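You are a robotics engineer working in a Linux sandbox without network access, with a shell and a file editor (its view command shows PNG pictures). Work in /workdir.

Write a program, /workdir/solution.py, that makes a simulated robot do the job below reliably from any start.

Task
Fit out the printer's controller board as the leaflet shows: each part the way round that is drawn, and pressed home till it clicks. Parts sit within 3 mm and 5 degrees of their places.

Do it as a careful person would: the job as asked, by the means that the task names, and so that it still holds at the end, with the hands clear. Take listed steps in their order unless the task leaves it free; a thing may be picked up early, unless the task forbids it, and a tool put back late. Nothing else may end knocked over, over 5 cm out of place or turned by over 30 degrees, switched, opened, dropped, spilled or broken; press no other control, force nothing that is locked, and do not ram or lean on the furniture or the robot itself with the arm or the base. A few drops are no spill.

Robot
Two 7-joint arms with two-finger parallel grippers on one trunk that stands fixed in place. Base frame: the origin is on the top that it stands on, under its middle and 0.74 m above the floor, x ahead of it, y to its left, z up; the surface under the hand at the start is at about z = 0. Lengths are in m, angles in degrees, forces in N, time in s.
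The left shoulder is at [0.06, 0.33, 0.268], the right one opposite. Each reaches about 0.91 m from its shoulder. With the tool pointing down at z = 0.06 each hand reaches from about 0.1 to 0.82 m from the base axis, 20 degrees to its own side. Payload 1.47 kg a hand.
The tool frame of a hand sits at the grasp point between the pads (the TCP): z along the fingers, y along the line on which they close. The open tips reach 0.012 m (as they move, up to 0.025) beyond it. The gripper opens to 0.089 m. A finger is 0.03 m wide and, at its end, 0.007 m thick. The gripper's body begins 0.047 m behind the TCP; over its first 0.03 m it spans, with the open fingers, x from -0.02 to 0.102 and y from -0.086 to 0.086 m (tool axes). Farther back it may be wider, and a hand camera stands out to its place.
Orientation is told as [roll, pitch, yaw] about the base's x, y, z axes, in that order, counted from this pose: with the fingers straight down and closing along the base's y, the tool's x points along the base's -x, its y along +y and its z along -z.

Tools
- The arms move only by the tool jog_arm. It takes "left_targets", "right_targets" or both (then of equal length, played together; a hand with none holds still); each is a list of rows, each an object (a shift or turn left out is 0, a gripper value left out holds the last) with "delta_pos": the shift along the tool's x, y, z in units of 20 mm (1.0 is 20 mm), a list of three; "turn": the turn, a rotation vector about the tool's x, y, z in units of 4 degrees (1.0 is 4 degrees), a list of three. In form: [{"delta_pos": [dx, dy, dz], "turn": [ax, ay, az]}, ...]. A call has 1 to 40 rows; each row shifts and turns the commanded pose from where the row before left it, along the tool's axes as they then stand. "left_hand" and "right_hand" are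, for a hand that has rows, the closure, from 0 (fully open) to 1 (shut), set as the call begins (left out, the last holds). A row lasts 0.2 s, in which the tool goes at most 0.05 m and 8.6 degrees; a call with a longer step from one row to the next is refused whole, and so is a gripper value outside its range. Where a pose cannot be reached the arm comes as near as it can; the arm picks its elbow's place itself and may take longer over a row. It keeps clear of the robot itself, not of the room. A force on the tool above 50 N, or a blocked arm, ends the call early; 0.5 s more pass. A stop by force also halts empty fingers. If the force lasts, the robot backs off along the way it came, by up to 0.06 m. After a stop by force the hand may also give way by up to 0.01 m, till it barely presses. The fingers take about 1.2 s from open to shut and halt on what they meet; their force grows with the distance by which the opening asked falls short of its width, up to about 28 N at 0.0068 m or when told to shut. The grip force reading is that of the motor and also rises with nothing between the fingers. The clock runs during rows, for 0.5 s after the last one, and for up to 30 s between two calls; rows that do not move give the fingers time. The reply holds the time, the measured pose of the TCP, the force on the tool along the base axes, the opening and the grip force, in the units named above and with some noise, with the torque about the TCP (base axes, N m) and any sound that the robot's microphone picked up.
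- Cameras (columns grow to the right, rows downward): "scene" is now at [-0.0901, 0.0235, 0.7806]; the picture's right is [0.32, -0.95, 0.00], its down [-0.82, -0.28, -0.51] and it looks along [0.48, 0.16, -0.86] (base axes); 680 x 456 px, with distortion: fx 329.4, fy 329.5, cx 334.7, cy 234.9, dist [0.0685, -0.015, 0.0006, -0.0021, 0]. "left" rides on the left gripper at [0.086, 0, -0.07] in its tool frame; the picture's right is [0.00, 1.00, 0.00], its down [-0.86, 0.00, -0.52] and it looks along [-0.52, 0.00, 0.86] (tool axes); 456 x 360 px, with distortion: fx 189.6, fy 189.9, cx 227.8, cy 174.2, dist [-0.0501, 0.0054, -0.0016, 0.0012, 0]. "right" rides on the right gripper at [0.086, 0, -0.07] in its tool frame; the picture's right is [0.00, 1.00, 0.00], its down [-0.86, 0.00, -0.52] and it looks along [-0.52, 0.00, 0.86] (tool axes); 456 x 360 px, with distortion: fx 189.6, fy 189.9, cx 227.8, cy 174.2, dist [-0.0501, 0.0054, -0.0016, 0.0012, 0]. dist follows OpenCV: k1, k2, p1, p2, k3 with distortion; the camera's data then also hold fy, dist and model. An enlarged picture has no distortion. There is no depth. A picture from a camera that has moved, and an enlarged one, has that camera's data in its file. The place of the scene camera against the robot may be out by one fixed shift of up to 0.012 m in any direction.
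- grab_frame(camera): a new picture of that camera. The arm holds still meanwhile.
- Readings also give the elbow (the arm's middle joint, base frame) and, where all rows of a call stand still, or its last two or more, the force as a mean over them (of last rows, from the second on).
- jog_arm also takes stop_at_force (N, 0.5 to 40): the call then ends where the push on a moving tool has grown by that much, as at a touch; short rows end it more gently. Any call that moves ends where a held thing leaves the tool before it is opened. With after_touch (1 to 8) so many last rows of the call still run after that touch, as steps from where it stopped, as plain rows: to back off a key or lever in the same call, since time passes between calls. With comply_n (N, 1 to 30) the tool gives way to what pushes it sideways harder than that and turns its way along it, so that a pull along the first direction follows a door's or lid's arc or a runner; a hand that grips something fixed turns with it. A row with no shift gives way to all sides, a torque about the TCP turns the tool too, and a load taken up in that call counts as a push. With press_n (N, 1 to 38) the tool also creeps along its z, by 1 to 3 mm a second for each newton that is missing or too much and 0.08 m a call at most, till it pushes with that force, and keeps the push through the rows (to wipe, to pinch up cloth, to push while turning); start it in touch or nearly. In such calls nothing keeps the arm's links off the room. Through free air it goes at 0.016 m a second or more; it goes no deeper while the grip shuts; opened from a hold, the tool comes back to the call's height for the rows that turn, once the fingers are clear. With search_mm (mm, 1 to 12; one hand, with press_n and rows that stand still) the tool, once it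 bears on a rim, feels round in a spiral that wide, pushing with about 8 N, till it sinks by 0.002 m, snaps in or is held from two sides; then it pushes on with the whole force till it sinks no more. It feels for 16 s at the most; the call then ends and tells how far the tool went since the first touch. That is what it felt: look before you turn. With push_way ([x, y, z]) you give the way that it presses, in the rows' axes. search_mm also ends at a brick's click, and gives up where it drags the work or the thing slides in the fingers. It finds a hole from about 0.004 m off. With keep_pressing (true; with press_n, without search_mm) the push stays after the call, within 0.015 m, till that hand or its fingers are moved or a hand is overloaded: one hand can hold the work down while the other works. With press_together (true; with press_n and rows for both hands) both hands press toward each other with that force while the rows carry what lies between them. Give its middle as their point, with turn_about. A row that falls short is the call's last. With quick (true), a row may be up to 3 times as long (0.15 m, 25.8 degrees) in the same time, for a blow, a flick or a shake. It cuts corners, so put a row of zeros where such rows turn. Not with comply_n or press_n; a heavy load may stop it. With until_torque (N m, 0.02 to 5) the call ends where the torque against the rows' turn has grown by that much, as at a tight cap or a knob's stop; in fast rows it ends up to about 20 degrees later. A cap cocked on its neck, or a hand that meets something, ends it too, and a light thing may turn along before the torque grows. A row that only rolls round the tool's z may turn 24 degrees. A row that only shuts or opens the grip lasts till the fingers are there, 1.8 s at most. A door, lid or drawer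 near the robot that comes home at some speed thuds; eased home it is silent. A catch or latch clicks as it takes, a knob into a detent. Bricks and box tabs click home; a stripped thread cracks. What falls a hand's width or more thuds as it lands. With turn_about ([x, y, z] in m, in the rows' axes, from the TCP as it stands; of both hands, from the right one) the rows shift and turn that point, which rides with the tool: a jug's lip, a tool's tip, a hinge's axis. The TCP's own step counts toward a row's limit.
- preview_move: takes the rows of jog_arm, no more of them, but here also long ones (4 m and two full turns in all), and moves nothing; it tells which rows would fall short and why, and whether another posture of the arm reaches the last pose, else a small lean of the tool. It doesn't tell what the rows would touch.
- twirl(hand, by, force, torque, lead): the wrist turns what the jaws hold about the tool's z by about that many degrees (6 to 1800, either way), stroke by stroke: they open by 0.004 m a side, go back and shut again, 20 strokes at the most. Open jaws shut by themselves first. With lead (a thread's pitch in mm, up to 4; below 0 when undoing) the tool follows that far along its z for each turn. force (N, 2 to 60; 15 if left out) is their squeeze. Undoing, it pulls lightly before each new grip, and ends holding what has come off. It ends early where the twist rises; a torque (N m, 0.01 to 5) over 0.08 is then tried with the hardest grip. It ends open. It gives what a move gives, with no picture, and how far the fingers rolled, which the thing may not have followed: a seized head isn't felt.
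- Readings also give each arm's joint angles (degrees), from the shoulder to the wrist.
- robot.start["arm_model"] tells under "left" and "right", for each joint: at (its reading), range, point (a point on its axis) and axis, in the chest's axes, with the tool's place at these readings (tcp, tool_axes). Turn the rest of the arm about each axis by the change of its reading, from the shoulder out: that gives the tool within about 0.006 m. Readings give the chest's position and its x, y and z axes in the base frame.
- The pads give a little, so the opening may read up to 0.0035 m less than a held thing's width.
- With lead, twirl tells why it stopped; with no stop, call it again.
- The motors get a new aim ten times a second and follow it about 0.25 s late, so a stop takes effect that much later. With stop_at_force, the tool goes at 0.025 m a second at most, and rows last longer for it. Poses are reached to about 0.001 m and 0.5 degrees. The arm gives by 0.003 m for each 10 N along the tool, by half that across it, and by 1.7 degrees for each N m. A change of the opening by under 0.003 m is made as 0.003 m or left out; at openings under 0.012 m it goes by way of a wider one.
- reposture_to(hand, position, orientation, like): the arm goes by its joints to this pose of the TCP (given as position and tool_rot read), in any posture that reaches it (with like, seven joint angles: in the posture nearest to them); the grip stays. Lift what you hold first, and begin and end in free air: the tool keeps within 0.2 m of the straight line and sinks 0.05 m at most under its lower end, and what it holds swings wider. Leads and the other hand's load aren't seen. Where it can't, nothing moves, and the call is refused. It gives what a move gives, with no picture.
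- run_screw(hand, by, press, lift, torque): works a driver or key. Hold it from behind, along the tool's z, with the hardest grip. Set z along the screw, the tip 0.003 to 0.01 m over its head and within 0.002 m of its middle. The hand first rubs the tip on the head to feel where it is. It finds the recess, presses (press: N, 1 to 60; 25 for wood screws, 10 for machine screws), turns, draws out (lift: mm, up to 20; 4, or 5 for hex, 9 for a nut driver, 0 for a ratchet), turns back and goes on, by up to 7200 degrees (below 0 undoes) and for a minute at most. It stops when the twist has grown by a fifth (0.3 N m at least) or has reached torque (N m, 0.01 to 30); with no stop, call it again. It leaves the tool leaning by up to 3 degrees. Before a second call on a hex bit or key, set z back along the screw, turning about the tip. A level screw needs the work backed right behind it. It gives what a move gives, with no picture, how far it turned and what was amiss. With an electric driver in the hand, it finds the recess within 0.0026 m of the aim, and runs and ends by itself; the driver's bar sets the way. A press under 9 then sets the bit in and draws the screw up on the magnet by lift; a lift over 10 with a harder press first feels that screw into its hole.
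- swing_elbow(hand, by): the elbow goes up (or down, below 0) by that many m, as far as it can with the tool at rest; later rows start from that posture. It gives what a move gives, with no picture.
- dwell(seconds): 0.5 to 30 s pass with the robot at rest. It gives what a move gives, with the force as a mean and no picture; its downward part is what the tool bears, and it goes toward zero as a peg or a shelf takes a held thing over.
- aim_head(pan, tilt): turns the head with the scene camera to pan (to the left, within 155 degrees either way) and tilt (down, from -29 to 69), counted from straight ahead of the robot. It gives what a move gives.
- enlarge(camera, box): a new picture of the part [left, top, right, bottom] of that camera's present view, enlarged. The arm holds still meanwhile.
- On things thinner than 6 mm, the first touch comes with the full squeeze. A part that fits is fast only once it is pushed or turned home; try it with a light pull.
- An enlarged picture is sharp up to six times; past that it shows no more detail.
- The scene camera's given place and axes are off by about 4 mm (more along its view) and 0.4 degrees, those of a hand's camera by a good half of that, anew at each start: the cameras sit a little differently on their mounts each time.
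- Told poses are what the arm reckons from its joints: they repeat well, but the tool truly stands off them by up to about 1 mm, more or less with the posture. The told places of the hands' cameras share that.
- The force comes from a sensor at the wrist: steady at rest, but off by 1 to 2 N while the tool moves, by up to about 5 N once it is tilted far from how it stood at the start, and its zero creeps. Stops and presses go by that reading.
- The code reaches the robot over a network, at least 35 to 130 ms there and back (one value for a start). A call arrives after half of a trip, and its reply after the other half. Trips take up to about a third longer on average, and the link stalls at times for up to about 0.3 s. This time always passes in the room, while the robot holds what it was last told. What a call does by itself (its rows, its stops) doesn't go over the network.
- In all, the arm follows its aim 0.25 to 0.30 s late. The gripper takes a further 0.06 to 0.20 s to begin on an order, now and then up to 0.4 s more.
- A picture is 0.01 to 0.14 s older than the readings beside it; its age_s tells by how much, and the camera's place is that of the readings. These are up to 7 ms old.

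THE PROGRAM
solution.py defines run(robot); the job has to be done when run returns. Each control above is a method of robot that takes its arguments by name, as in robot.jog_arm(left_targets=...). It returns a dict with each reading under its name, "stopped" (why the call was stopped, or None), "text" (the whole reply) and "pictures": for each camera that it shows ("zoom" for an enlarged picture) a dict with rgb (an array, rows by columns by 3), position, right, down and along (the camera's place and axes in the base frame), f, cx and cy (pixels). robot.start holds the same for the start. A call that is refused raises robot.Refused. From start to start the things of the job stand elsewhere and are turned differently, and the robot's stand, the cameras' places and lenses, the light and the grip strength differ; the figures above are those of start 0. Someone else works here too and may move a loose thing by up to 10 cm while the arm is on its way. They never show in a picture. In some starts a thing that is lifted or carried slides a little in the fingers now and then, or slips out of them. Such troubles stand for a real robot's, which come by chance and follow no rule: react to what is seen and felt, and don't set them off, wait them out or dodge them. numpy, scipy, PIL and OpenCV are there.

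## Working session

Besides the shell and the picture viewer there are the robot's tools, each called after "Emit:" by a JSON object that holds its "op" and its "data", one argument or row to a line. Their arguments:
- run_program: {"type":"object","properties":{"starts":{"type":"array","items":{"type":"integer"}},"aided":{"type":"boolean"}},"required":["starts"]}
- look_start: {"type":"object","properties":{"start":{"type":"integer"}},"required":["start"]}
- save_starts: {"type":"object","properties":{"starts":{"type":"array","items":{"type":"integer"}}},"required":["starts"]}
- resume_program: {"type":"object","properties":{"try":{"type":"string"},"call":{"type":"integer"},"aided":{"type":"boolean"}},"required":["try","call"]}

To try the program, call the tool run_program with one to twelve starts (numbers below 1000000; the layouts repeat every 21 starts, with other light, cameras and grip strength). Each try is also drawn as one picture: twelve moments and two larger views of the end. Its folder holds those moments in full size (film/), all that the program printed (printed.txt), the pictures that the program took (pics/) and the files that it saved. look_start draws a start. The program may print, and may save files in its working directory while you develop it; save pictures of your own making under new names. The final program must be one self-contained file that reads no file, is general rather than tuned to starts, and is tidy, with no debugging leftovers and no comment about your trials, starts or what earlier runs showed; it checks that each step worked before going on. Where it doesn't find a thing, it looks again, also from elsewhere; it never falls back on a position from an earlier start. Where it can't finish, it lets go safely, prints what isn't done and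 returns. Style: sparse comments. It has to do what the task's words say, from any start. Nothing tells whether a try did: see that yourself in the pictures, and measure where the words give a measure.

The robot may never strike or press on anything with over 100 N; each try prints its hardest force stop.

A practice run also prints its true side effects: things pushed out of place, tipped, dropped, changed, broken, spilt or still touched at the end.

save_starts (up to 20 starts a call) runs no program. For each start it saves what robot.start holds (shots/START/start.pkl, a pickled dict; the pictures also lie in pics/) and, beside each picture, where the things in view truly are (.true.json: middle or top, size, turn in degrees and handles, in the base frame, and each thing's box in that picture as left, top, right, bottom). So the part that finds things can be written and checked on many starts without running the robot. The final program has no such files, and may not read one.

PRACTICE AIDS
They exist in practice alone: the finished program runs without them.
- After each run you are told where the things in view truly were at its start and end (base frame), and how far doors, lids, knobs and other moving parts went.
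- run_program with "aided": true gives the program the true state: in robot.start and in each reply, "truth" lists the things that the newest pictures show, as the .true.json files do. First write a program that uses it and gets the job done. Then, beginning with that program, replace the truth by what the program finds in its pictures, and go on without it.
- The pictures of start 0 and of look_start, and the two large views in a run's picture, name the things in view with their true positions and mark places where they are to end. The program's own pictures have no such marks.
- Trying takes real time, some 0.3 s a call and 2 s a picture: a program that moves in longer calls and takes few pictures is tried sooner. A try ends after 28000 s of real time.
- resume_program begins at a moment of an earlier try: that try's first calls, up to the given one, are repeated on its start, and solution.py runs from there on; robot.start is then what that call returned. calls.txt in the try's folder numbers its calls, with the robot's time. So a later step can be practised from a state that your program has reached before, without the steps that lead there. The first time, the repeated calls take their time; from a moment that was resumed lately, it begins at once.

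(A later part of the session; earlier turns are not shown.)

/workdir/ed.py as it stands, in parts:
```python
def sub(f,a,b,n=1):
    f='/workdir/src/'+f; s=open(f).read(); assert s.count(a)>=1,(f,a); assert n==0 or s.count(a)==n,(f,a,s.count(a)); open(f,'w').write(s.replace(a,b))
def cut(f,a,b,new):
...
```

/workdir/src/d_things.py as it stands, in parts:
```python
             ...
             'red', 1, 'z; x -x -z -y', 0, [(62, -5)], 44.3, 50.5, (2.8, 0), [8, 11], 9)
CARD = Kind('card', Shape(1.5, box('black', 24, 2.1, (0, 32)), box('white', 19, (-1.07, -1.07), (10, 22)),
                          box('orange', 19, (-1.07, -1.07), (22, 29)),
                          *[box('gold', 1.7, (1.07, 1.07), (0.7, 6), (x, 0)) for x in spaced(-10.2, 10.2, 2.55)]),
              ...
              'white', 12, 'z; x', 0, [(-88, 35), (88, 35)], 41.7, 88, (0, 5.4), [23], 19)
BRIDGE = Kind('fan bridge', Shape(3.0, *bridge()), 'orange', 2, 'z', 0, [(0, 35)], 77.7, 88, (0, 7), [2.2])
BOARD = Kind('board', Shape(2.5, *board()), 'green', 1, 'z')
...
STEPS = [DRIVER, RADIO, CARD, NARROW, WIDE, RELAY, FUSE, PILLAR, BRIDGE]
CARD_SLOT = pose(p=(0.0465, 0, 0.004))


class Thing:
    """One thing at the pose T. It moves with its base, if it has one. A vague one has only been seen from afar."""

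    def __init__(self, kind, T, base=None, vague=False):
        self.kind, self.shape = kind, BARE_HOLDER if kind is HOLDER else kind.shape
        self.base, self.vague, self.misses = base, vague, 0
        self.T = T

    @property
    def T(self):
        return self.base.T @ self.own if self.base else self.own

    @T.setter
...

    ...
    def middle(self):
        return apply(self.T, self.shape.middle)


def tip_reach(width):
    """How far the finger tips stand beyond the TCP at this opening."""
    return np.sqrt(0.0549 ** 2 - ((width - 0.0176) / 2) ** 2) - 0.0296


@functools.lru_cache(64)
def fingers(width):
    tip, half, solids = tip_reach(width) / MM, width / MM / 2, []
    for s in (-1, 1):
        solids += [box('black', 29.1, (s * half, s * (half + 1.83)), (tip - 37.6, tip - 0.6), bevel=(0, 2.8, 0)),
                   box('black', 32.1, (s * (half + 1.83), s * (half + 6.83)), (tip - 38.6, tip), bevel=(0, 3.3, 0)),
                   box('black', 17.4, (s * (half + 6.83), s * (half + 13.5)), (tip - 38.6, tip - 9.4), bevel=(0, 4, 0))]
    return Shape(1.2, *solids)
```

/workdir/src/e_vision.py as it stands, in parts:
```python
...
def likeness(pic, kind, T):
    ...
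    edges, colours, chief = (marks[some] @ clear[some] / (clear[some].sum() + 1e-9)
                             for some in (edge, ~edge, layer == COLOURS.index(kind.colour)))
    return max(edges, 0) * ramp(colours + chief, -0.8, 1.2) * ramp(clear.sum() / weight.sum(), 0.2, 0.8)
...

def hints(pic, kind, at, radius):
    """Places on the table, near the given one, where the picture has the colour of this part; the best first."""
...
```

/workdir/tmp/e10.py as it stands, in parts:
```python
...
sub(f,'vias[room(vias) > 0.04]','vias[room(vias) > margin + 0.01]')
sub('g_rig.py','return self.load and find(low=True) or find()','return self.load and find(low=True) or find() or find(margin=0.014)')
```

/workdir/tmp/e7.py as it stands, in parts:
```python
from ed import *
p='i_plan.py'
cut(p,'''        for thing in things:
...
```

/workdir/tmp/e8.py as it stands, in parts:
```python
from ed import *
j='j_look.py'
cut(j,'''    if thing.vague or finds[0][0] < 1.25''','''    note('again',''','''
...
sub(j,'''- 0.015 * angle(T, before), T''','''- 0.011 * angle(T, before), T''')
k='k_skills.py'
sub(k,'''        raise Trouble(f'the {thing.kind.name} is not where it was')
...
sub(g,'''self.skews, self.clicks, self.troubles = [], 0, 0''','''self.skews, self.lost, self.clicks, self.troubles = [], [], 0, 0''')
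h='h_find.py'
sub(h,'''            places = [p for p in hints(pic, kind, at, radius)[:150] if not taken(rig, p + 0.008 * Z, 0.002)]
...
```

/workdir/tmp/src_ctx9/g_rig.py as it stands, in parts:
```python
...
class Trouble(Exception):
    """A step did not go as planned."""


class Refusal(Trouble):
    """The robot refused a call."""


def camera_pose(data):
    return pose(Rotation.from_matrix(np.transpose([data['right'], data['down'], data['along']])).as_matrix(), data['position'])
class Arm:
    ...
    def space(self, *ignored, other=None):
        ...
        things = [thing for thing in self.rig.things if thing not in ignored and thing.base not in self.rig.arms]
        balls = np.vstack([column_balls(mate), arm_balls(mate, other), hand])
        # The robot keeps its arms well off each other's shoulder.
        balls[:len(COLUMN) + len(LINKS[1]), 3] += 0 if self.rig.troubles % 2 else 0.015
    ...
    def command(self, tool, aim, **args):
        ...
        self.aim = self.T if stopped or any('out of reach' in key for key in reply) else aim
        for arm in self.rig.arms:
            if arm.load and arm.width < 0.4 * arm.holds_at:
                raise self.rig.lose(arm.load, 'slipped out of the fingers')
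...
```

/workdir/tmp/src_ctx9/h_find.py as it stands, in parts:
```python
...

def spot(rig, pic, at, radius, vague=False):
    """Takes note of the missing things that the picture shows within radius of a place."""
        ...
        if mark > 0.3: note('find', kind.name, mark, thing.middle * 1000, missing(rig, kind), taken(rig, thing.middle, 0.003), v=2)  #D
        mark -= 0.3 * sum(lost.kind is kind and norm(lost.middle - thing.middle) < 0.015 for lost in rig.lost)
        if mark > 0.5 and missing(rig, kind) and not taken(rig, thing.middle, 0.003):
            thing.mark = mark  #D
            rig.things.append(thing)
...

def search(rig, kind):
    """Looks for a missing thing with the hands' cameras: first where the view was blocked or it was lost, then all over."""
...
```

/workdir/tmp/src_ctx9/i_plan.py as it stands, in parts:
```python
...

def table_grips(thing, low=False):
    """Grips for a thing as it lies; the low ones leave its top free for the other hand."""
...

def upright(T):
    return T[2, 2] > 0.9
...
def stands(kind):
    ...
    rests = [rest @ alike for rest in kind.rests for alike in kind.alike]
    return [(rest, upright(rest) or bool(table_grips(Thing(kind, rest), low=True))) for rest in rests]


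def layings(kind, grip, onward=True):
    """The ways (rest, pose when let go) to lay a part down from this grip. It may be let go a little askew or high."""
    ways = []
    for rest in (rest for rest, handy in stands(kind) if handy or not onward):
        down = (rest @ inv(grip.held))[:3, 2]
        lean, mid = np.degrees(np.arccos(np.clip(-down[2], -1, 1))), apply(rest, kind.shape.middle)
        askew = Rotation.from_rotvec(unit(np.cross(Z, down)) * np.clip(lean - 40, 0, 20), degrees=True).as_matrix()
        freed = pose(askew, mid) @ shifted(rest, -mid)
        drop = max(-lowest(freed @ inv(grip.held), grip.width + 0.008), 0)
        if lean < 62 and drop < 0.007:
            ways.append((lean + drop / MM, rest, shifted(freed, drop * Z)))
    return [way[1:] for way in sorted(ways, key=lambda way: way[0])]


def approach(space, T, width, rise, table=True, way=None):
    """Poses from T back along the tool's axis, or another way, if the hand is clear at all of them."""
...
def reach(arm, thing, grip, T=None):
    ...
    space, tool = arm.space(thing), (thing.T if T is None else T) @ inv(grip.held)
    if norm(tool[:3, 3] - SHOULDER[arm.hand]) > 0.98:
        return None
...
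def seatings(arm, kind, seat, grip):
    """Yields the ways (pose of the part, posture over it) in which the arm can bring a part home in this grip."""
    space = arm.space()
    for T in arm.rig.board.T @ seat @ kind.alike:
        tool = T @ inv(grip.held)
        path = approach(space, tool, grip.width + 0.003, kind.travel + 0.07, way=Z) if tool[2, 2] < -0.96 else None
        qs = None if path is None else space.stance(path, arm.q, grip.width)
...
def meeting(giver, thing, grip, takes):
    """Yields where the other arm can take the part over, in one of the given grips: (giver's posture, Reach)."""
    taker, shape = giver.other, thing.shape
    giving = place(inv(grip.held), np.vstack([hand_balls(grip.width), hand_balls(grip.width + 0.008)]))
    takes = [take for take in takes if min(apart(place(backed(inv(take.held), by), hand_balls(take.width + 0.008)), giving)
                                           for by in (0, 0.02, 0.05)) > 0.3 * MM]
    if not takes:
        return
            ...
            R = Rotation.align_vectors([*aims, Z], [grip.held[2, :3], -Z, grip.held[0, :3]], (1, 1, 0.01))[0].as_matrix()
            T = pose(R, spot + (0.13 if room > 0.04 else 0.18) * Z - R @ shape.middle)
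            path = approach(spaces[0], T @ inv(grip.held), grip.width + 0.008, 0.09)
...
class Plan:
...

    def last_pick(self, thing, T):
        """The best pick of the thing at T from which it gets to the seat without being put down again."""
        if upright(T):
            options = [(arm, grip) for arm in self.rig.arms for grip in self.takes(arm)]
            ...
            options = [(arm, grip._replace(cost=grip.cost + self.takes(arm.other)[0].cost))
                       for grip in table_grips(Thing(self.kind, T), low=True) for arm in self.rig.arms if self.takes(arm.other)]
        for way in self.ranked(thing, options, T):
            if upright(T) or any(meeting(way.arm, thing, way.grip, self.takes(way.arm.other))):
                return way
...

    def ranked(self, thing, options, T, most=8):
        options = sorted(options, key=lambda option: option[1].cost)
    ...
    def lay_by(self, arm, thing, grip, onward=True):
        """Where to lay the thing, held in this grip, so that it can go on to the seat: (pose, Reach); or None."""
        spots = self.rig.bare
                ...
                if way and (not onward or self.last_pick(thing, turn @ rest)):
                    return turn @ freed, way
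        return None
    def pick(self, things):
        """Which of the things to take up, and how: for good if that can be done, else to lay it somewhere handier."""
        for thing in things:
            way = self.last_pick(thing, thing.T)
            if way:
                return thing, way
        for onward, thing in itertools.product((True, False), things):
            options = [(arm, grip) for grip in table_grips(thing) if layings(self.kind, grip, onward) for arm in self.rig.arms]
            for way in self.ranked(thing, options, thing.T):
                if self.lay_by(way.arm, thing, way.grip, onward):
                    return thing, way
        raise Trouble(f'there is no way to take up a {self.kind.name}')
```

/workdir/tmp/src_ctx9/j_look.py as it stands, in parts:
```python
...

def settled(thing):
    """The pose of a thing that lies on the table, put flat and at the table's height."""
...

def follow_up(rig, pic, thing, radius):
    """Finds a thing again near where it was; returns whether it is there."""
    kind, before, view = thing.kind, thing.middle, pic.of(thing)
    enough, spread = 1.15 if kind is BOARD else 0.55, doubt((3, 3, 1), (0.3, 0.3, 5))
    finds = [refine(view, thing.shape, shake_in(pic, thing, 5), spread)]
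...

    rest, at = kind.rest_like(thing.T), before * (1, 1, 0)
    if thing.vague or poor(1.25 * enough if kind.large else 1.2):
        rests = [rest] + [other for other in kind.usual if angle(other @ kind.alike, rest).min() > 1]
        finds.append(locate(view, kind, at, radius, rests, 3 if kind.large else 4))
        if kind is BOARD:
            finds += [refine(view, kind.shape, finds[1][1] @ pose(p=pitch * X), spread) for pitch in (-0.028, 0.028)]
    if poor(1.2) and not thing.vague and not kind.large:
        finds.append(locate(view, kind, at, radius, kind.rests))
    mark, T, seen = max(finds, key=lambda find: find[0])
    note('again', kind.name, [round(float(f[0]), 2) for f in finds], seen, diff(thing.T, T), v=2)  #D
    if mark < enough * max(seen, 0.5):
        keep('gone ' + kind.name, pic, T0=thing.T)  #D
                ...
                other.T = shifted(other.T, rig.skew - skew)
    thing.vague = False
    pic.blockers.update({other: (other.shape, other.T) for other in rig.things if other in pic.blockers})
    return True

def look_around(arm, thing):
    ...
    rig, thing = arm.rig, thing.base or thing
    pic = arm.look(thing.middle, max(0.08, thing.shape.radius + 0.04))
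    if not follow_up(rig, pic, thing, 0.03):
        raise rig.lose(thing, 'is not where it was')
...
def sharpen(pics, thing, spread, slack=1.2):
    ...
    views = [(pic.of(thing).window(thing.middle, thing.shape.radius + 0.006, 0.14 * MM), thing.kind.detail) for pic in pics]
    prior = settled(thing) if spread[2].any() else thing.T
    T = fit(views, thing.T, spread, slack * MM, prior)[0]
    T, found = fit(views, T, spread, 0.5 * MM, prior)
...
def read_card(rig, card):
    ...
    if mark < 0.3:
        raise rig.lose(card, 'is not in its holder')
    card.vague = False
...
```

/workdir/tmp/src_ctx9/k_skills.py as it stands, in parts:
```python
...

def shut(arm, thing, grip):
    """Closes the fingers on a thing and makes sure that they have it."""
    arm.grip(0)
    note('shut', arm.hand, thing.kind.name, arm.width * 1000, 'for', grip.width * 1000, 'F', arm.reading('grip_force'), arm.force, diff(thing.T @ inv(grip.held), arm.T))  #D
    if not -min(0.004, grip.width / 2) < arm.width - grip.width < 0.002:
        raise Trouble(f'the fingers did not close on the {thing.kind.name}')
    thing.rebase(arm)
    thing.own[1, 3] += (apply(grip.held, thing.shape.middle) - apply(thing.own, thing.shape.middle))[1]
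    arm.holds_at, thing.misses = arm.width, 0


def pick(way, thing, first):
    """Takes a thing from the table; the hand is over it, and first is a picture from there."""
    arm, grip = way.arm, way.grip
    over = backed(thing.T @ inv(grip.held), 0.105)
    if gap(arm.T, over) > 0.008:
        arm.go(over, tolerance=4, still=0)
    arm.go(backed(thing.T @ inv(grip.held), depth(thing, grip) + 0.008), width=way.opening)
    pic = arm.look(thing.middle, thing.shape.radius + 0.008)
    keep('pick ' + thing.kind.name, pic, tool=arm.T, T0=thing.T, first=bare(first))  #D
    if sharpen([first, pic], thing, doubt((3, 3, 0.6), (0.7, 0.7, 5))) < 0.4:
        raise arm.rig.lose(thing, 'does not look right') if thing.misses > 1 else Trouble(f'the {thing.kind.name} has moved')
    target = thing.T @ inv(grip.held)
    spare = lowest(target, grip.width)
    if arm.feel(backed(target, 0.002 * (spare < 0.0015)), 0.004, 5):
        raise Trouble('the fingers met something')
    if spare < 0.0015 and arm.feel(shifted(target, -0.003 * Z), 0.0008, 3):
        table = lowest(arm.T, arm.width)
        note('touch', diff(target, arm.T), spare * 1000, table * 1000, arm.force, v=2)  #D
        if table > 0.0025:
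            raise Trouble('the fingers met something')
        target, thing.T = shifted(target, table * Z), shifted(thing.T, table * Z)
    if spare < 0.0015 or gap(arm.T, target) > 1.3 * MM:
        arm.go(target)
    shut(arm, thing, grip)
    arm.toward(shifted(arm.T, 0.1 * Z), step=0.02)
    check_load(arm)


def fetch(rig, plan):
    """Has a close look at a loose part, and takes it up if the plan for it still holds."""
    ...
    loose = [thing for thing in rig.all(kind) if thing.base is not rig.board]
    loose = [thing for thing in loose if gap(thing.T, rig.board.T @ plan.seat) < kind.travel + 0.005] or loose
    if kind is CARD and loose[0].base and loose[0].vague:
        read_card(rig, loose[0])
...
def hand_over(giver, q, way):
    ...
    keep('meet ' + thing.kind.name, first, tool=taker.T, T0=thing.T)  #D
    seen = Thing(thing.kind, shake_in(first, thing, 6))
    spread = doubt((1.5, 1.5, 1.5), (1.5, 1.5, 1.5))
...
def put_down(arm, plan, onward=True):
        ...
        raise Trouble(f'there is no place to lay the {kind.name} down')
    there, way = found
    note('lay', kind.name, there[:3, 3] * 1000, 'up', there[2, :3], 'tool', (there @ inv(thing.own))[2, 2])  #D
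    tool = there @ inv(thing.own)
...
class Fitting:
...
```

```bash
cd /workdir && cat > tmp/e1.py <<'E'
import sys; sys.path.insert(0,'/workdir')
from ed import *
# things
sub('d_things.py',"(10, 22)),","(13.2, 24.1)),")
sub('d_things.py',"(22, 29)),","(24.1, 29.4)),")
sub('d_things.py',"'orange', 2, 'z', 0, [(0, 35)]","'orange', 2, 'z; -z y', 0, [(0, 35)]")
sub('d_things.py',"CARD_SLOT = pose(p=(0.0465, 0, 0.004))\n","CARD_SLOT = pose(p=(0.0465, 0, 0.004))\nLEDGES = {BOARD: (DECK, 0.051, 0.067), HOLDER: (0.0096,), BRIDGE: (0.0177,)}\n")
cut('d_things.py','class Thing:','    @property\n    def T','''class Thing:
    """One thing at the pose T. It moves with its base, if it has one. A vague one has only been seen from afar.

    level is the height of the plane on which it lies flat; None if it doesn't.
    """

    def __init__(self, kind, T, base=None, vague=False, level=0.0):
        self.kind, self.shape = kind, BARE_HOLDER if kind is HOLDER else kind.shape
        self.base, self.vague, self.level, self.misses = base, vague, level, 0
        self.T = T

''')
sub('d_things.py','''        return apply(self.T, self.shape.middle)

''','''        return apply(self.T, self.shape.middle)

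    @property
    def lies_flat(self):
        return self.level is not None and not self.base

    @property
    def astray(self):
        return self.level != 0

    def flattened(self, level):
        """The nearest pose in which it rests on the plane at that height."""
        rest = self.kind.rest_like(self.T)
        M = self.T[:3, :3] @ rest[:3, :3].T
        return flat(*self.middle[:2], np.degrees(np.arctan2(M[1, 0] - M[0, 1], M[0, 0] + M[1, 1])), level) @ rest

''')
# vision
sub('e_vision.py',"for some in (edge, ~edge, layer == COLOURS.index(kind.colour)))","for some in (edge, ~edge, np.isin(layer, [COLOURS.index(name) for name in (kind.colour, 'ivory')])))")
sub('e_vision.py','''def hints(pic''','''def gauge(pics, kind, at):
    """The pose of a part that lies anyhow near a place, from two views: (likeness, pose)."""
    shape, finds = kind.shape, []
    for pic, other in (pics, pics[::-1]):
        for T in tumble(pic, shape, comb(pic, kind, at, 0.012 + shape.radius / 3, 6)):
            mid = apply(T, shape.middle)
            depths = np.arange(-0.035, 0.035, 0.001)[:, None] * unit(mid - pic.eye)
            T = slide(other.window(mid, shape.radius + 0.025, 0.75 * shape.step), shape, T, depths)[1]
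            views = [(one.window(apply(T, shape.middle), shape.radius + 0.005, 0.25 * shape.step), shape) for one in pics]
            for slack in (1.1, 0.5):
                T = fit(views, T, doubt((3, 3, 3), (8, 8, 8)), slack * shape.step)[0]
            finds.append((np.mean([likeness(one, kind, T) for one in pics]), T))
    return max(finds, key=lambda find: find[0])


def hints(pic''')
# rig
sub('g_rig.py','''        balls = np.vstack([column_balls(mate), arm_balls(mate, other), hand])
''','''        load = self.other.load
        if load and load.kind.large and load not in ignored:
            hand = place(forward(mate, other), self.other.balls())
        balls = np.vstack([column_balls(mate), arm_balls(mate, other), hand])
''')
sub('g_rig.py','''        for arm in self.rig.arms:
            if arm.load and arm.width < 0.4''','''        if stopped and 'left the tool' in stopped:
            self.rig.call('dwell', seconds=0.8)
        for arm in self.rig.arms:
            if arm.load and arm.width < 0.4''')
# finding
sub('h_find.py','''        mark -= 0.3 * sum(lost.kind is kind and norm(lost.middle - thing.middle) < 0.015 for lost in rig.lost)
        if mark > 0.5 and missing(rig, kind) and not taken(rig, thing.middle, 0.003):
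''','''        mark -= 0.3 * losses(rig, thing)
        if mark > 0.5 and missing(rig, kind) and not taken(rig, thing.middle, 0.003) and (kind is not CARD or likeness(pic, kind, T) > 0.12):
''')
sub('h_find.py','''def spot(rig''','''def losses(rig, thing):
    """How often such a thing has been expected at this place in vain."""
    return sum(lost.kind is thing.kind and norm((lost.middle - thing.middle)[:2]) < 0.015 for lost in rig.lost)


def spot(rig''')
cut('h_find.py','def search(rig, kind):',None,'''def unblocked(rig, pic, kind):
    """The picture as a view of a fallen thing; a large one lies on top of the others."""
    return pic.of(*rig.things) if kind.large else pic


def suspects(rig, pic, kind, at):
    """Where a fallen thing may lie near a place, on the table or on a large thing; the likeliest first."""
    half, view = 0.15 if kind.large else 0.05, unblocked(rig, pic, kind)
    tiles = list(disc_of_shifts(0.3 - half, 2 * half) + at)
    for thing in rig.things:
        sides = [spaced(lo, hi, 1.4 * half) for lo, hi in zip(thing.shape.lo[:2], thing.shape.hi)]
        tiles += list(apply(thing.T, grid(*sides, LEDGES.get(thing.kind, ()))))
    finds = []
    for tile in (tile for tile in tiles if view.framed(tile, -half / view.pixel(tile))):
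        for T in comb(view, kind, tile, half, 2):
            mark, T, seen = refine(view, kind.shape.rough, T, doubt((3, 3, 0.5), (10, 10, 10)))
            finds.append((likeness(view, kind, T) + 0.1 * mark * seen, Thing(kind, T, level=tile[2])))
    seen, chosen = [thing.middle for thing in rig.all(kind)], []
    for _, thing in sorted(finds, key=lambda find: -find[0]):
        if len(chosen) < 10 and all(norm(np.cross(thing.middle - p, unit(p - view.eye))) > 0.011 for p in seen):
            seen.append(thing.middle)
            thing.T = tumble(view, kind.shape, [thing.T])[0]
            chosen.append((likeness(view, kind, thing.T) * 0.6 ** losses(rig, thing), thing))
    note('suspects', kind.name, *[(round(float(m), 2), (t.middle * 1000).astype(int).tolist()) for m, t in sorted(chosen, key=lambda find: -find[0])[:4]])  #D
    return [thing for mark, thing in sorted(chosen, key=lambda find: -find[0]) if mark > 0.03]


def buried(rig, thing):
    """The share of a thing's surface that would lie inside the table or other things."""
    pts = apply(thing.T, thing.shape.rough.faces[:, :3])
    inside = pts[:, 2] < -0.002
    for other in rig.things:
        local = apply(inv(other.T), pts)[:, None]
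        inside |= ((local > other.shape.bounds[:, 0] + MM) & (local < other.shape.bounds[:, 1] - MM)).all(2).any(1)
    return inside.mean()


def examine(rig, suspect):
    """Looks at a suspect from two sides; if it is a missing thing, takes note of how it lies."""
    kind, pics, yaws = suspect.kind, [], np.arange(0, 360, 30)
    for _ in range(2):
        arm = vantage(rig, suspect.middle, 0.19 + kind.shape.radius, yaws)
        if arm:
            pics.append(unblocked(rig, arm.look(suspect.middle, kind.shape.radius + 0.035), kind))
            yaws = heading(arm.T) + np.array([60, 90, 120, -60, -90, -120])
            keep('examine ' + kind.name, pics[-1], T0=suspect.T, level=suspect.level, truth=_D['truth'])  #D
    mark, T = gauge([pics[0], pics[-1]], kind, suspect.middle * (1, 1, 0) + suspect.level * Z) if pics else (0, suspect.T)
    thing = Thing(kind, max(T @ flat(0, 0, np.arange(360)), key=lambda T: T[2, 0]) if kind is PILLAR else T, level=None)
    for level in (0.0, DECK):
        if angle(thing.flattened(level), thing.T) < 7 and abs(apply(thing.flattened(level), kind.shape.middle) - thing.middle)[2] < 0.0025:
            thing.T, thing.level = thing.flattened(level), level
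    note('examine', kind.name, mark, thing.middle * 1000, 'up', thing.T[2, :3], 'level', thing.level, 'buried', buried(rig, thing), [(t['name'], t['centre'], t['tilt']) for t in _D['truth'] if norm(np.array(t['centre']) - thing.middle) < 0.02])  #D
    show('examine %.2f' % mark, [(pic, kind.shape, T) for pic in pics])  #D
    if mark > 0.1 and buried(rig, thing) < 0.25:
        rig.things.append(thing)
    else:
        rig.lost.append(suspect)


def search(rig, kind):
    """Looks for a missing thing with the hands' cameras: first where the view was blocked or it was lost, then all over."""
    count, last = missing(rig, kind), [lost.middle * (1, 1, 0) for lost in rig.lost if lost.kind is kind][-1:]
    for _ in range(14):
        if not len(rig.unseen):
            survey(rig, *rig.rng.uniform((-10, 48), (30, 64)))
            rig.unseen = work_places(rig)
        if missing(rig, kind) < count:
            return
        crowd = (norm(rig.unseen[:, None] - rig.unseen) < 0.15).sum(1)
        at = rig.unseen[np.argmax(crowd / (0.05 + norm(rig.unseen - last)) if last else crowd)]
        rig.unseen = rig.unseen[norm(rig.unseen - at) > 0.07]
        note('search', kind.name, at * 1000, len(rig.unseen))  #D
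        arm = vantage(rig, at, 0.33)
        if not arm:
            continue
        pic = rig.overview(arm.hand)
        keep('search', pic, at=at, truth=_D['truth'])  #D
        rig.unseen = rig.unseen[~pic.shows(rig.unseen, 20) | (norm(rig.unseen - at) > 0.25)]
        if last and pic.framed(rig.board.middle, 40):
            follow_up(rig, pic, rig.board, 0.02)
        for suspect in suspects(rig, pic, kind, at)[:2] if last else ():
            if missing(rig, kind) == count:
                examine(rig, suspect)
        spot(rig, pic, at, 0.3)
    if missing(rig, kind) == count:
        raise Trouble(f'no {kind.name} is to be seen')
''')
# planning
cut('i_plan.py','def table_grips','def upright','''def tip_height(thing):
    """How low the finger tips go to take a loose thing."""
    height = apply(thing.T, thing.shape.edges[:, :3])[:, 2]
    return max(height.min(), thing.level or 0) + np.clip(0.25 * np.ptp(height) - 0.001, 0.0003, 0.0025), height.max() - 0.02


def free_grips(thing, others=()):
    """Grips for a thing however it lies, each as deep as the things around it allow."""
    T, shape, grips, lines = thing.T, thing.shape, [], []
    space = Space('left', [other for other in others if other is not thing], np.zeros((0, 4)), [thing.middle])
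    floor, enough = tip_height(thing)
    for axis in np.swapaxes(thing.kind.alike[:, :3, :3], 1, 2).reshape(-1, 3) @ T[:3, :3].T:
        lines += [way for way in (axis, -axis) if abs(way[2]) < 0.75 and all(way @ line < 0.99 for line in lines)]
    asides = np.array([0, 20, -20, 42, -42, 70, -70] if thing.kind.large else range(-18, 19, 6)) * MM
    for across, tilt, aside in itertools.product(lines, (0, 15, -15, 30, -30, 45, -45), asides):
        down = unit(across * across[2] - Z)
        R = np.c_[np.cross(across, down), across, down] @ rot(1, tilt)
        tip = thing.middle + aside * np.cross(across, down)
        tip += down * (max(floor + PLATE * abs(R[2, 0]), enough) - tip[2]) / down[2]
        for short in np.arange(0, 0.022, 0.0015):
            cost = np.degrees(np.arccos(min(-R[2, 2], 1))) / 15 + abs(aside) * 40 + short * 100
            grip = clasp(shape, T[:3, :3].T @ R, apply(inv(T), tip - short * R[:, 2]), cost)
            if not grip or fits(space, T @ inv(grip.held), grip.width, 0.006):
                grips.append(grip)
                break
    return best_first(grips)


def fits(space, T, width, play):
    """Whether the hand has room at T to close from this play onto this width."""
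    return lowest(T, width) > -0.5 * MM and min(space.hand_room(T, w, table=False) for w in (width, width + play)) > 0


def low_grips(thing):
    """Grips for a thing that does not stand upright, which leave its top free for the other hand."""
    T, kind = thing.T, thing.kind
    if kind.large:
        return [grip for grip in free_grips(thing) if beside(grip, top_grips(kind))]
    tip = thing.middle + T[:3, 2] * (kind.waist - PLATE - kind.shape.middle[2])
    tip[2] = max(tip_height(thing))
    tools = T[:3, :3].T @ rot(2, np.degrees(np.arctan2(T[1, 2], T[0, 2])) + np.array([0, 180])) @ DOWN
    return best_first(clasp(kind.shape, R, apply(inv(T), tip), 0) for R in tools if abs(R[2, 0]) > 0.9)


def beside(grip, takes):
    """Those of the grips for the other hand that this grip leaves room for."""
    giving = place(inv(grip.held), np.vstack([hand_balls(grip.width), hand_balls(grip.width + 0.008)]))
    return [take for take in takes if min(apart(place(backed(inv(take.held), by), hand_balls(take.width + 0.008)), giving)
                                          for by in (0, 0.02, 0.05)) > 0.3 * MM]


''')
sub('i_plan.py',"bool(table_grips(Thing(kind, rest), low=True))","bool(low_grips(Thing(kind, rest)))")
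cut('i_plan.py','def layings','def approach','''def layings(kind, grip, onward=True):
    """The ways (rest, pose when let go) to lay a part down from this grip. It may be let go a little askew or high."""
    ways, most = [], 3 if kind.large else 20 if onward else 60
    for rest in (rest for rest, handy in stands(kind) if handy or not onward):
        down = (rest @ inv(grip.held))[:3, 2]
        lean, mid = np.degrees(np.arccos(np.clip(-down[2], -1, 1))), apply(rest, kind.shape.middle)
        askew = Rotation.from_rotvec(unit(np.cross(Z, down)) * np.clip(lean - 40, 0, most), degrees=True).as_matrix()
        freed = pose(askew, mid) @ shifted(rest, -mid)
        drop = max(-lowest(freed @ inv(grip.held), grip.width + 0.008), 0)
        if lean < 42 + most and drop < (0.007 if onward else 0.02):
            ways.append((lean + drop / MM + 30 * kind.large * (not upright(rest)), rest, shifted(freed, drop * Z)))
    return [way[1:] for way in sorted(ways, key=lambda way: way[0])]


''')
sub('i_plan.py',"    if norm(tool[:3, 3] - SHOULDER[arm.hand]) > 0.98:","    if norm(tool[:3, 3] - SHOULDER[arm.hand]) > 0.98 or T is None and not fits(space, tool, grip.width, 0):")
sub('i_plan.py',"way=Z) if tool[2, 2] < -0.96 else None","way=Z) if square else None")
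sub('i_plan.py',"    space = arm.space()\n    for T in arm.rig.board","    space, square = arm.space(), grip.held[2, 2] < -0.96 and norm(inv(grip.held)[:2, 3]) < 0.015\n    for T in arm.rig.board")
cut('i_plan.py',"    taker, shape = giver.other, thing.shape\n","    if not takes:","    taker, shape, takes = giver.other, thing.shape, beside(grip, takes)\n")
sub('i_plan.py',"T = pose(R, spot + (0.13 if room > 0.04 else 0.18) * Z - R @ shape.middle)","T = pose(R, spot + ((0.13 if room > 0.04 else 0.18) + 0.12 * thing.kind.large) * Z - R @ shape.middle)")
sub('i_plan.py',"for grip in table_grips(Thing(self.kind, T), low=True) for","for grip in low_grips(Thing(self.kind, T)) for")
sub('i_plan.py',"so that it can go on to the seat: (pose, Reach); or None.","so that it can go on to the seat: (rest, pose, Reach); or None.")
sub('i_plan.py',"return turn @ freed, way","return turn @ rest, turn @ freed, way")
cut('i_plan.py',"        for thing in things:\n            way = self.last_pick","        raise Trouble(f'there is no way to take up",'''        for thing in things:
            way = self.last_pick(thing, thing.T) if self.kind.large or not thing.astray else None
            if way:
                return thing, way
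        grips = functools.lru_cache(lambda thing: free_grips(thing, self.rig.things))
        for onward, thing in itertools.product((True, False), things):
            options = [(arm, grip) for grip in grips(thing) if layings(self.kind, grip, onward) for arm in self.rig.arms]
            for way in self.ranked(thing, options, None):
                if self.lay_by(way.arm, thing, way.grip, onward):
                    return thing, way
''')
sub('i_plan.py','''    def last_pick(self, thing, T):
        """The best pick of the thing at T from which it gets to the seat without being put down again."""
''','''    def last_pick(self, thing, laid=None):
        """The best pick of the thing, as it lies or will be laid, from which it gets to the seat without being put down."""
        T = thing.T if laid is None else laid
''')
sub('i_plan.py',"for way in self.ranked(thing, options, T):\n            if upright","for way in self.ranked(thing, options, laid):\n            if upright")
sub('i_plan.py',"self.last_pick(thing, thing.T) if","self.last_pick(thing) if")
sub('i_plan.py',"def ranked(self, thing, options, T, most=8):","def ranked(self, thing, options, T=None, most=8):")
sub('i_plan.py',"self.ranked(thing, options, None)","self.ranked(thing, options)")
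# looks
cut('j_look.py','def settled','def follow_up','')
cut('j_look.py',"    rest, at = kind.rest_like(thing.T)","    mark, T, seen = max(finds",'''    rest, at = kind.rest_like(thing.T), before * (1, 1, 0)
    if thing.astray:
        enough = 0.2
    elif thing.vague or not kind.large or poor(1.25 * enough):
        rests = [rest] + [other for other in kind.usual if angle(other @ kind.alike, rest).min() > 1]
        finds.append(locate(view, kind, at, radius, rests, 3 if kind.large else 4))
        if kind is BOARD:
            finds += [refine(view, kind.shape, finds[1][1] @ pose(p=pitch * X), spread) for pitch in (-0.028, 0.028)]
        if poor(1.2) and not thing.vague and kind in STEPS:
            finds.append(locate(view, kind, at, radius, kind.rests))
''')
sub('j_look.py',"    kind, before, view = thing.kind, thing.middle, pic.of(thing)\n","    kind, before, view = thing.kind, thing.middle, unblocked(rig, pic, thing.kind) if thing.astray else pic\n    view = view.of(thing)\n")
sub('j_look.py',"    prior = settled(thing) if spread[2].any() else thing.T\n","    prior = thing.flattened(thing.level) if thing.lies_flat and spread[2].any() else thing.T\n")
sub('j_look.py','''    pic = arm.look(thing.middle, max(0.08, thing.shape.radius + 0.04))
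''','''    if thing.astray and norm(thing.middle - rig.board.middle) < 0.13:
        find_board(arm, thing.middle)
    pic = arm.look(thing.middle, max(0.08, thing.shape.radius + 0.04))
''')
sub('j_look.py',"        raise rig.lose(card, 'is not in its holder')","        raise rig.lose(card.base, 'does not show the card')")
# skills
cut('k_skills.py','def shut','def fetch','''def shut(arm, thing, grip):
    """Closes the fingers on a thing and makes sure that they have it; one that lay astray may be had anyhow."""
    arm.grip(0)
    note('shut', arm.hand, thing.kind.name, arm.width * 1000, 'for', grip.width * 1000, 'F', arm.reading('grip_force'), arm.force, diff(thing.T @ inv(grip.held), arm.T))  #D
    anyhow = thing.astray and not thing.kind.large
    if not (arm.width > 1.2 * MM if anyhow else -min(0.004, grip.width / 2) < arm.width - grip.width < 0.002):
        raise Trouble(f'the fingers did not close on the {thing.kind.name}')
    thing.rebase(arm)
    thing.own[1, 3] += (apply(grip.held, thing.shape.middle) - apply(thing.own, thing.shape.middle))[1]
    arm.holds_at, thing.misses = arm.width, 0


def lift(arm):
    """Lifts the load, aslant if something overhangs it, and by feel if it may be caught."""
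    thing, space = arm.load, arm.space()
    pts = apply(thing.own, thing.shape.rough.edges[:, :3])
    balls = np.vstack([hand_balls(arm.width), np.c_[pts, np.zeros(len(pts))]])
    ways = sorted(disc_of_shifts(0.6, 0.3) + Z, key=norm)
    way = next((way for way in ways if space.room(place(shifted(arm.T, spaced(0.012, 0.1, 0.007)[:, None] * way), balls)).min() > MM), Z)
    top = shifted(arm.T, 0.1 * way)
    if (thing.astray or norm(way) > 1) and arm.feel(shifted(arm.T, 0.04 * way), 0.004, 7):
        raise arm.rig.lose(thing, 'is caught')
    arm.toward(top, step=0.02)


def pick(way, thing, first):
    """Takes up a loose thing; the hand is over it, and first is a picture from there."""
    arm, grip, kind = way.arm, way.grip, thing.kind
    over = backed(thing.T @ inv(grip.held), 0.105)
    if gap(arm.T, over) > 0.008:
        arm.go(over, tolerance=4, still=0)
    arm.go(backed(thing.T @ inv(grip.held), depth(thing, grip) + 0.008 + 0.006 * thing.astray), width=way.opening)
    pics = [first, arm.look(thing.middle, thing.shape.radius + 0.008)]
    keep('pick ' + thing.kind.name, pics[1], tool=arm.T, T0=thing.T, first=bare(first))  #D
    if thing.base:
        thing.T = shake_in(pics[1], thing, 2.5)
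    lean = 0.7 if thing.lies_flat else 3
    found = sharpen(pics, thing, doubt((3, 3, 1.5 if thing.level is None else 0.6), (lean, lean, 5)))
    if found < (0.25 if thing.astray else 0.4):
        raise Trouble(f'the {kind.name} has moved')
    target = thing.T @ inv(grip.held)
    touch = thing.lies_flat and lowest(target, grip.width) < thing.level + 0.0015
    if arm.feel(backed(target, 0.002 * touch), 0.004, 5):
        note('met', diff(target, arm.T), depth(thing, grip) * 1000)  #D
        if not thing.astray or gap(arm.T, target) > depth(thing, grip) - 0.002:
            raise Trouble('the fingers met something')
        target, touch = backed(arm.T, 0.0005), False
    elif touch and arm.feel(shifted(target, -0.003 * Z), 0.0008, 3):
        ground = lowest(arm.T, arm.width) - thing.level
        note('touch', diff(target, arm.T), ground * 1000, arm.force, v=2)  #D
        if ground > 0.0025:
            raise Trouble('the fingers met something')
        target, thing.T = shifted(target, ground * Z), shifted(thing.T, ground * Z)
    if touch or gap(arm.T, target) > 1.3 * MM:
        arm.go(target)
    shut(arm, thing, grip)
    lift(arm)
    check_load(arm)


''')
sub('k_skills.py',"    loose = [thing for thing in loose if gap(thing.T, rig.board.T @ plan.seat) < kind.travel + 0.005] or loose\n",'''    for thing in loose:
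        if thing.misses > (0 if thing.astray else 1):
            raise rig.lose(thing.base or thing, 'has to be looked at anew')
    loose = [thing for thing in loose if thing.astray] or loose
''')
sub('k_skills.py',"seen = Thing(thing.kind, shake_in(first, thing, 6))","seen = Thing(thing.kind, shake_in(first, thing, 6), level=None)")
sub('k_skills.py',"    there, way = found\n","    rest, there, way = found\n")
sub('k_skills.py',"    arm.go(shifted(tool, (0.008 - low) * Z), tolerance=3)","    arm.go(shifted(tool, ((0.025 if thing.astray else 0.008) - low) * Z), tolerance=3)")
sub('k_skills.py',"    thing.rebase(None)\n    thing.misses = 0\n","    thing.base, thing.own, thing.level, thing.misses = None, rest, 0.0, 0\n")
sub('k_skills.py',"            thing.base, thing.own = None, standing\n","            thing.base, thing.own, thing.level, thing.misses = None, standing, None, 0\n")
sub('l_main.py',"    if arm.load.misses < 3:","    if arm.load.misses < 3 and (plan.kind.large or not arm.load.astray):")
E
python tmp/e1.py && python build.py && cat t30.py t10.py fk.sh; grep -n "table_grips\|settled" -r src fake.py *.py | grep -v "^core\|^solution" | cut -c1-120
```

```text
import sys,warnings
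from dv import *
rig=world(int(sys.argv[1]) if len(sys.argv)>1 else 3)
for a in rig.arms: a.aim=a.T
rig.extent=rig.area
spot=open_spots(rig,rig.bare,0.15*norm(rig.bare-0.36*X))[0][0]; print(spot)
for K in STEPS[:-1]:
    for rest in [r for r in K.rests if r[2,2]<-0.5 or K is RADIO]:
        out=[]
        for yaw in (20,140,260):
            th=Thing(K,flat(*spot[:2],yaw)@rest); rig.things.append(th)
            t0=time.time(); plan=Plan(rig,K,K.seats[0])
            try:
                way=plan.last_pick(th,th.T); r='direct'
                if not way:
                    _,way=plan.pick([th]); T,w=plan.lay_by(way.arm,th,way.grip) or plan.lay_by(way.arm,th,way.grip) or (np.eye(4)*0,0); r='lay up=%s lean %.0f->%.0f'%(np.round(T[2,:3],1),np.degrees(np.arccos(-(th.T@inv(way.grip.held))[2,2].clip(-1,1))),np.degrees(np.arccos(-(T@inv(way.grip.held))[2,2].clip(-1,1))))
                r+=' w%.1f c%.1f'%(way.grip.width*1000,way.grip.cost)
            except Trouble as e: r='NONE'
            out.append(r+' %.0fs'%(time.time()-t0)); rig.things.remove(th)
        print(K.name,np.round(rest[2,:3]).astype(int),len(table_grips(th,True)),len(table_grips(th)),out,flush=True)
from dv import *
import sys,os
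C=np.array([0.4,0.05,0])
for s in map(int,sys.argv[1:]):
    os.environ['LOG']=f'tmp/log{s}.txt'; open(f'tmp/log{s}.txt','w')
    pic=overview(s); rig=FakeRig(); t=time.time()
    f=f'tmp/big{s}.pkl'
    if os.path.exists(f):
        rig.things=[Thing(KINDS[n],T) for n,T in pickle.load(open(f,'rb'))]
        pic.blockers.update({t:(t.shape,t.T) for t in rig.things if t.kind.large})
    spot(rig,pic,C,0.65)
    pickle.dump([(t.kind.name,t.T) for t in rig.things if t.kind.large or t.kind is CARD],open(f,'wb'))
    pickle.dump([(t.kind.name,t.T) for t in rig.things],open(f'tmp/world{s}.pkl','wb'))
    tr=truth(s); out=[]; ok=[]
    for th in rig.things:
        if th.kind in (LEAFLET,HOLDER,BRIDGE): continue
        c=[(norm((th.middle-x['centre'])[:2]),i) for i,x in enumerate(tr) if x['name']==th.kind.name]
        if c and min(c)[0]<0.022: tr.pop(min(c)[1]); ok.append((getattr(th,'mark',9),th.kind.name))
        else: out.append(f"FALSE {th.kind.name} {getattr(th,'mark',0):.2f} {th.middle[:2].round(2)}")
    print(s,f'{time.time()-t:.0f}s',*[l.split()[-4][:5] for l in open(f'tmp/log{s}.txt').read().replace('[ ','[').splitlines() if 'sweep' in l],'low',*[f'{n[:4]}{m:.2f}' for m,n in sorted(ok)[:3]],*out,*[f"MISS {x['name']} {x['centre'][:2]}" for x in tr],flush=True)
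#!/bin/sh
echo "$@" | tr ' ' '\n' | OMP_NUM_THREADS=1 xargs -P2 -I{} sh -c 'python fake.py {} 2>&1 | tail -4'
t17.py:7:    for grip in table_grips(th,low=True):
t28.py:8:    for g in table_grips(th):
t30.py:20:        print(K.name,np.round(rest[2,:3]).astype(int),len(table_grips(th,True)),len(table_grips(th)),out,flush
t31.py:8:opts=[(a,g) for g in table_grips(th) for a in rig.arms]
```

```bash
cd /workdir && cat > tmp/e2.py <<'E'
import sys; sys.path.insert(0,'/workdir')
from ed import *
sub('d_things.py','''M[0, 0] + M[1, 1])), level) @ rest

''','''M[0, 0] + M[1, 1])), level) @ rest

    def settle(self):
        if self.lies_flat:
            self.T = self.flattened(self.level)

''')
sub('j_look.py',"    thing.vague = False\n    pic.blockers","    thing.vague = False\n    thing.settle()\n    pic.blockers")
sub('h_find.py',"            rig.things.append(thing)\n\n\ndef bare","            rig.things.append(thing)\n    for thing in rig.things:\n        thing.settle()\n\n\ndef bare")
sub('g_rig.py','''    """A step did not go as planned."""
''','''    """A step did not go as planned."""
    weight = 1


class Absence(Trouble):
    """A long search found nothing."""
    weight = 9
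''')
sub('h_find.py',"raise Trouble(f'no {kind.name} is to be seen')","raise Absence(f'no {kind.name} is to be seen')")
sub('l_main.py',"rig.troubles + 1)","rig.troubles + trouble.weight)")
sub('l_main.py',"rig.troubles > 11","rig.troubles > 16")
sub('l_main.py',"for _ in range(30):","for _ in range(50):")
E
python tmp/e2.py && python build.py && cat > t30.py <<'E'
import sys,warnings
from dv import *
rig=world(int(sys.argv[1]) if len(sys.argv)>1 else 3)
for a in rig.arms: a.aim=a.T
rig.extent=rig.area
spot=open_spots(rig,rig.bare,0.15*norm(rig.bare-0.36*X))[0][0]; print(spot)
def tell(rig,K,th):
    t0=time.time(); plan=Plan(rig,K,K.seats[0])
    try:
        way=plan.last_pick(th) if K.large or not th.astray else None; r='direct'
        if not way:
            _,way=plan.pick([th]); f=plan.lay_by(way.arm,th,way.grip); r='lay'
            if not f: f=plan.lay_by(way.arm,th,way.grip,False); r='LAY'
            R,T,w=f or (np.eye(4)*0,np.eye(4)*0,0); r+=' up=%s %.0f->%.0f'%(np.round(R[2,:3]).astype(int),np.degrees(np.arccos(-(th.T@inv(way.grip.held))[2,2].clip(-1,1))),np.degrees(np.arccos(-(T@inv(way.grip.held))[2,2].clip(-1,1))))
        r+=' w%.1f c%.1f d%.1f'%(way.grip.width*1000,way.grip.cost,depth(th,way.grip)*1000)
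    except Trouble as e: r='NONE(%d)'%len(free_grips(th,rig.things))
    return r+' %.0fs'%(time.time()-t0)
if __name__=='__main__':
  for K in STEPS[::-1]:
    if K.large: old=rig.all(K)[0]; rig.things.remove(old)
    for rest in K.rests:
        out=[]
        for yaw in (20,140,260):
            th=Thing(K,flat(*(old.middle if K.large else spot)[:2],yaw)@rest); rig.things.append(th)
            out.append(tell(rig,K,th)); rig.things.remove(th)
        print(K.name,np.round(rest[2,:3]).astype(int),len(low_grips(th)),len(free_grips(th)),out,flush=True)
E
OMP_NUM_THREADS=1 timeout 550 python t30.py 3
```

```text
[ 0.31 -0.19  0.  ]
fan bridge [0 0 1] 2 66 ['direct w46.0 c1.5 d15.6 0s', 'direct w46.0 c1.5 d15.6 0s', 'direct w46.0 c1.5 d15.6 0s']
fan bridge [ 0  0 -1] 54 88 ['direct w46.0 c4.1 d15.3 1s', 'direct w46.0 c4.1 d15.3 1s', 'direct w46.0 c4.1 d15.3 1s']
fan bridge [0 1 0] 38 94 ['direct w17.8 c3.7 d20.0 1s', 'direct w17.8 c3.7 d20.0 1s', 'direct w17.8 c3.7 d20.0 1s']
pillar [0 0 1] 0 471 ['direct w15.0 c0.9 d13.0 1s', 'direct w15.0 c0.9 d13.0 1s', 'direct w15.0 c0.9 d13.0 1s']
pillar [1 0 0] 2 242 ['direct w15.0 c1.5 d11.5 2s', 'direct w15.0 c1.5 d11.5 1s', 'direct w15.0 c1.5 d11.5 1s']
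fuse [1 0 0] 2 56 ['direct w18.5 c3.2 d5.1 1s', 'direct w18.5 c3.2 d5.1 1s', 'direct w18.5 c3.2 d5.1 1s']
fuse [0 1 0] 2 122 ['direct w4.0 c2.6 d16.6 1s', 'direct w4.0 c2.6 d16.6 1s', 'direct w4.0 c2.6 d16.6 1s']
fuse [ 0  0 -1] 0 132 ['lay up=[ 0 -1  0] 30->40 w4.0 c2.6 d14.8 2s', 'lay up=[ 0 -1  0] 30->40 w4.0 c2.6 d14.8 2s', 'lay up=[0 1 0] 30->40 w4.0 c2.6 d14.8 2s']
relay [1 0 0] 2 119 ['direct w23.0 c1.8 d12.0 0s', 'direct w23.0 c1.8 d12.0 0s', 'direct w23.0 c1.8 d12.0 1s']
relay [0 0 1] 0 176 ['direct w15.3 c0.8 d12.0 0s', 'direct w15.3 c0.8 d12.0 0s', 'direct w15.3 c0.8 d12.0 0s']
relay [0 1 0] 2 145 ['direct w15.3 c1.6 d19.5 0s', 'direct w15.3 c1.6 d19.5 0s', 'direct w15.3 c1.6 d19.5 0s']
relay [ 0  0 -1] 0 170 ['lay up=[ 0 -1  0] 30->40 w15.3 c2.0 d22.6 1s', 'lay up=[1 0 0] 30->40 w23.0 c2.0 d20.7 2s', 'lay up=[0 1 0] 30->40 w15.3 c2.0 d22.6 2s']
wide terminal [0 1 0] 2 139 ['direct w31.4 c2.2 d11.2 0s', 'direct w31.4 c2.2 d11.2 0s', 'direct w31.4 c2.2 d11.2 0s']
wide terminal [0 0 1] 0 172 ['direct w31.4 c1.0 d7.7 0s', 'direct w31.4 c1.0 d7.7 0s', 'direct w31.4 c1.0 d7.7 0s']
wide terminal [1 0 0] 2 156 ['direct w14.0 c2.1 d20.6 0s', 'direct w14.0 c2.1 d20.6 0s', 'direct w14.0 c2.1 d20.6 0s']
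wide terminal [ 0  0 -1] 0 154 ['lay up=[ 0 -1  0] 30->40 w31.4 c2.7 d13.6 2s', 'lay up=[1 0 0] 30->40 w14.0 c2.3 d18.0 1s', 'lay up=[-1  0  0] 30->40 w14.0 c2.3 d18.0 1s']
narrow terminal [0 1 0] 2 129 ['direct w16.1 c2.5 d11.2 1s', 'direct w16.1 c2.5 d11.2 1s', 'direct w16.1 c2.5 d11.2 1s']
narrow terminal [0 0 1] 0 160 ['direct w16.1 c1.3 d7.7 1s', 'direct w14.0 c1.3 d7.7 1s', 'direct w14.0 c1.3 d7.7 1s']
narrow terminal [1 0 0] 2 130 ['direct w14.0 c2.4 d13.0 1s', 'direct w14.0 c2.4 d13.0 1s', 'direct w14.0 c2.4 d13.0 1s']
narrow terminal [ 0  0 -1] 0 142 ['lay up=[ 0 -1  0] 30->40 w16.1 c2.7 d13.6 2s', 'lay up=[1 0 0] 30->40 w14.0 c2.7 d14.2 2s', 'lay up=[-1  0  0] 30->40 w14.0 c2.7 d14.2 2s']
card [0 1 0] 2 28 ['direct w24.0 c1.8 d1.8 0s', 'direct w24.0 c1.8 d1.8 0s', 'direct w24.0 c1.8 d1.8 0s']
card [ 0 -1  0] 2 28 ['direct w24.0 c1.8 d1.8 0s', 'direct w24.0 c1.8 d1.8 0s', 'direct w24.0 c1.8 d1.8 0s']
radio [0 0 1] 0 134 ['direct w14.9 c1.6 d4.2 0s', 'direct w14.9 c1.6 d4.2 0s', 'direct w14.9 c1.6 d4.2 0s']
radio [1 0 0] 0 121 ['lay up=[ 0 -1  0] 30->40 w15.2 c3.0 d19.4 2s', 'LAY up=[1 0 0] 0->0 w28.0 c1.3 d15.4 1s', 'lay up=[ 0 -1  0] 30->40 w15.2 c2.7 d13.4 1s']
radio [-1  0  0] 0 121 ['lay up=[ 0 -1  0] 30->40 w15.2 c3.0 d19.4 2s', 'lay up=[0 0 1] 30->40 w28.0 c2.9 d13.2 1s', 'lay up=[ 0 -1  0] 30->40 w15.2 c2.7 d13.4 1s']
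radio [ 0  0 -1] 0 121 ['lay up=[ 0 -1  0] 30->40 w16.6 c3.1 d8.1 1s', 'lay up=[ 0 -1  0] 30->40 w17.9 c3.1 d14.1 1s', 'LAY up=[ 0  0 -1] 0->0 w17.9 c0.9 d12.7 1s']
radio [ 0 -1  0] 2 150 ['direct w17.7 c2.9 d20.0 0s', 'direct w17.7 c3.0 d20.0 0s', 'direct w17.7 c2.9 d20.0 0s']
driver [1 0 0] 2 128 ['direct w20.4 c1.7 d13.2 0s', 'direct w20.4 c1.7 d13.2 0s', 'direct w20.4 c1.7 d13.2 0s']
driver [-1  0  0] 2 128 ['direct w20.4 c1.7 d13.2 0s', 'direct w20.4 c1.7 d13.2 0s', 'direct w20.4 c1.7 d13.2 0s']
driver [0 0 1] 0 154 ['direct w13.0 c0.6 d9.2 0s', 'direct w13.0 c0.6 d9.2 0s', 'direct w13.9 c0.6 d9.2 0s']
driver [0 1 0] 2 165 ['direct w15.2 c1.7 d17.9 0s', 'direct w15.2 c1.7 d17.9 0s', 'direct w15.2 c1.7 d17.9 0s']
driver [ 0 -1  0] 2 148 ['direct w15.2 c1.7 d17.9 0s', 'direct w15.2 c1.7 d17.9 0s', 'direct w15.2 c1.7 d17.9 0s']
driver [ 0  0 -1] 0 160 ['lay up=[ 0 -1  0] 30->40 w15.2 c2.2 d15.9 1s', 'lay up=[1 0 0] 30->40 w20.4 c2.4 d14.6 1s', 'lay up=[0 1 0] 30->40 w15.2 c2.2 d15.9 1s']
```

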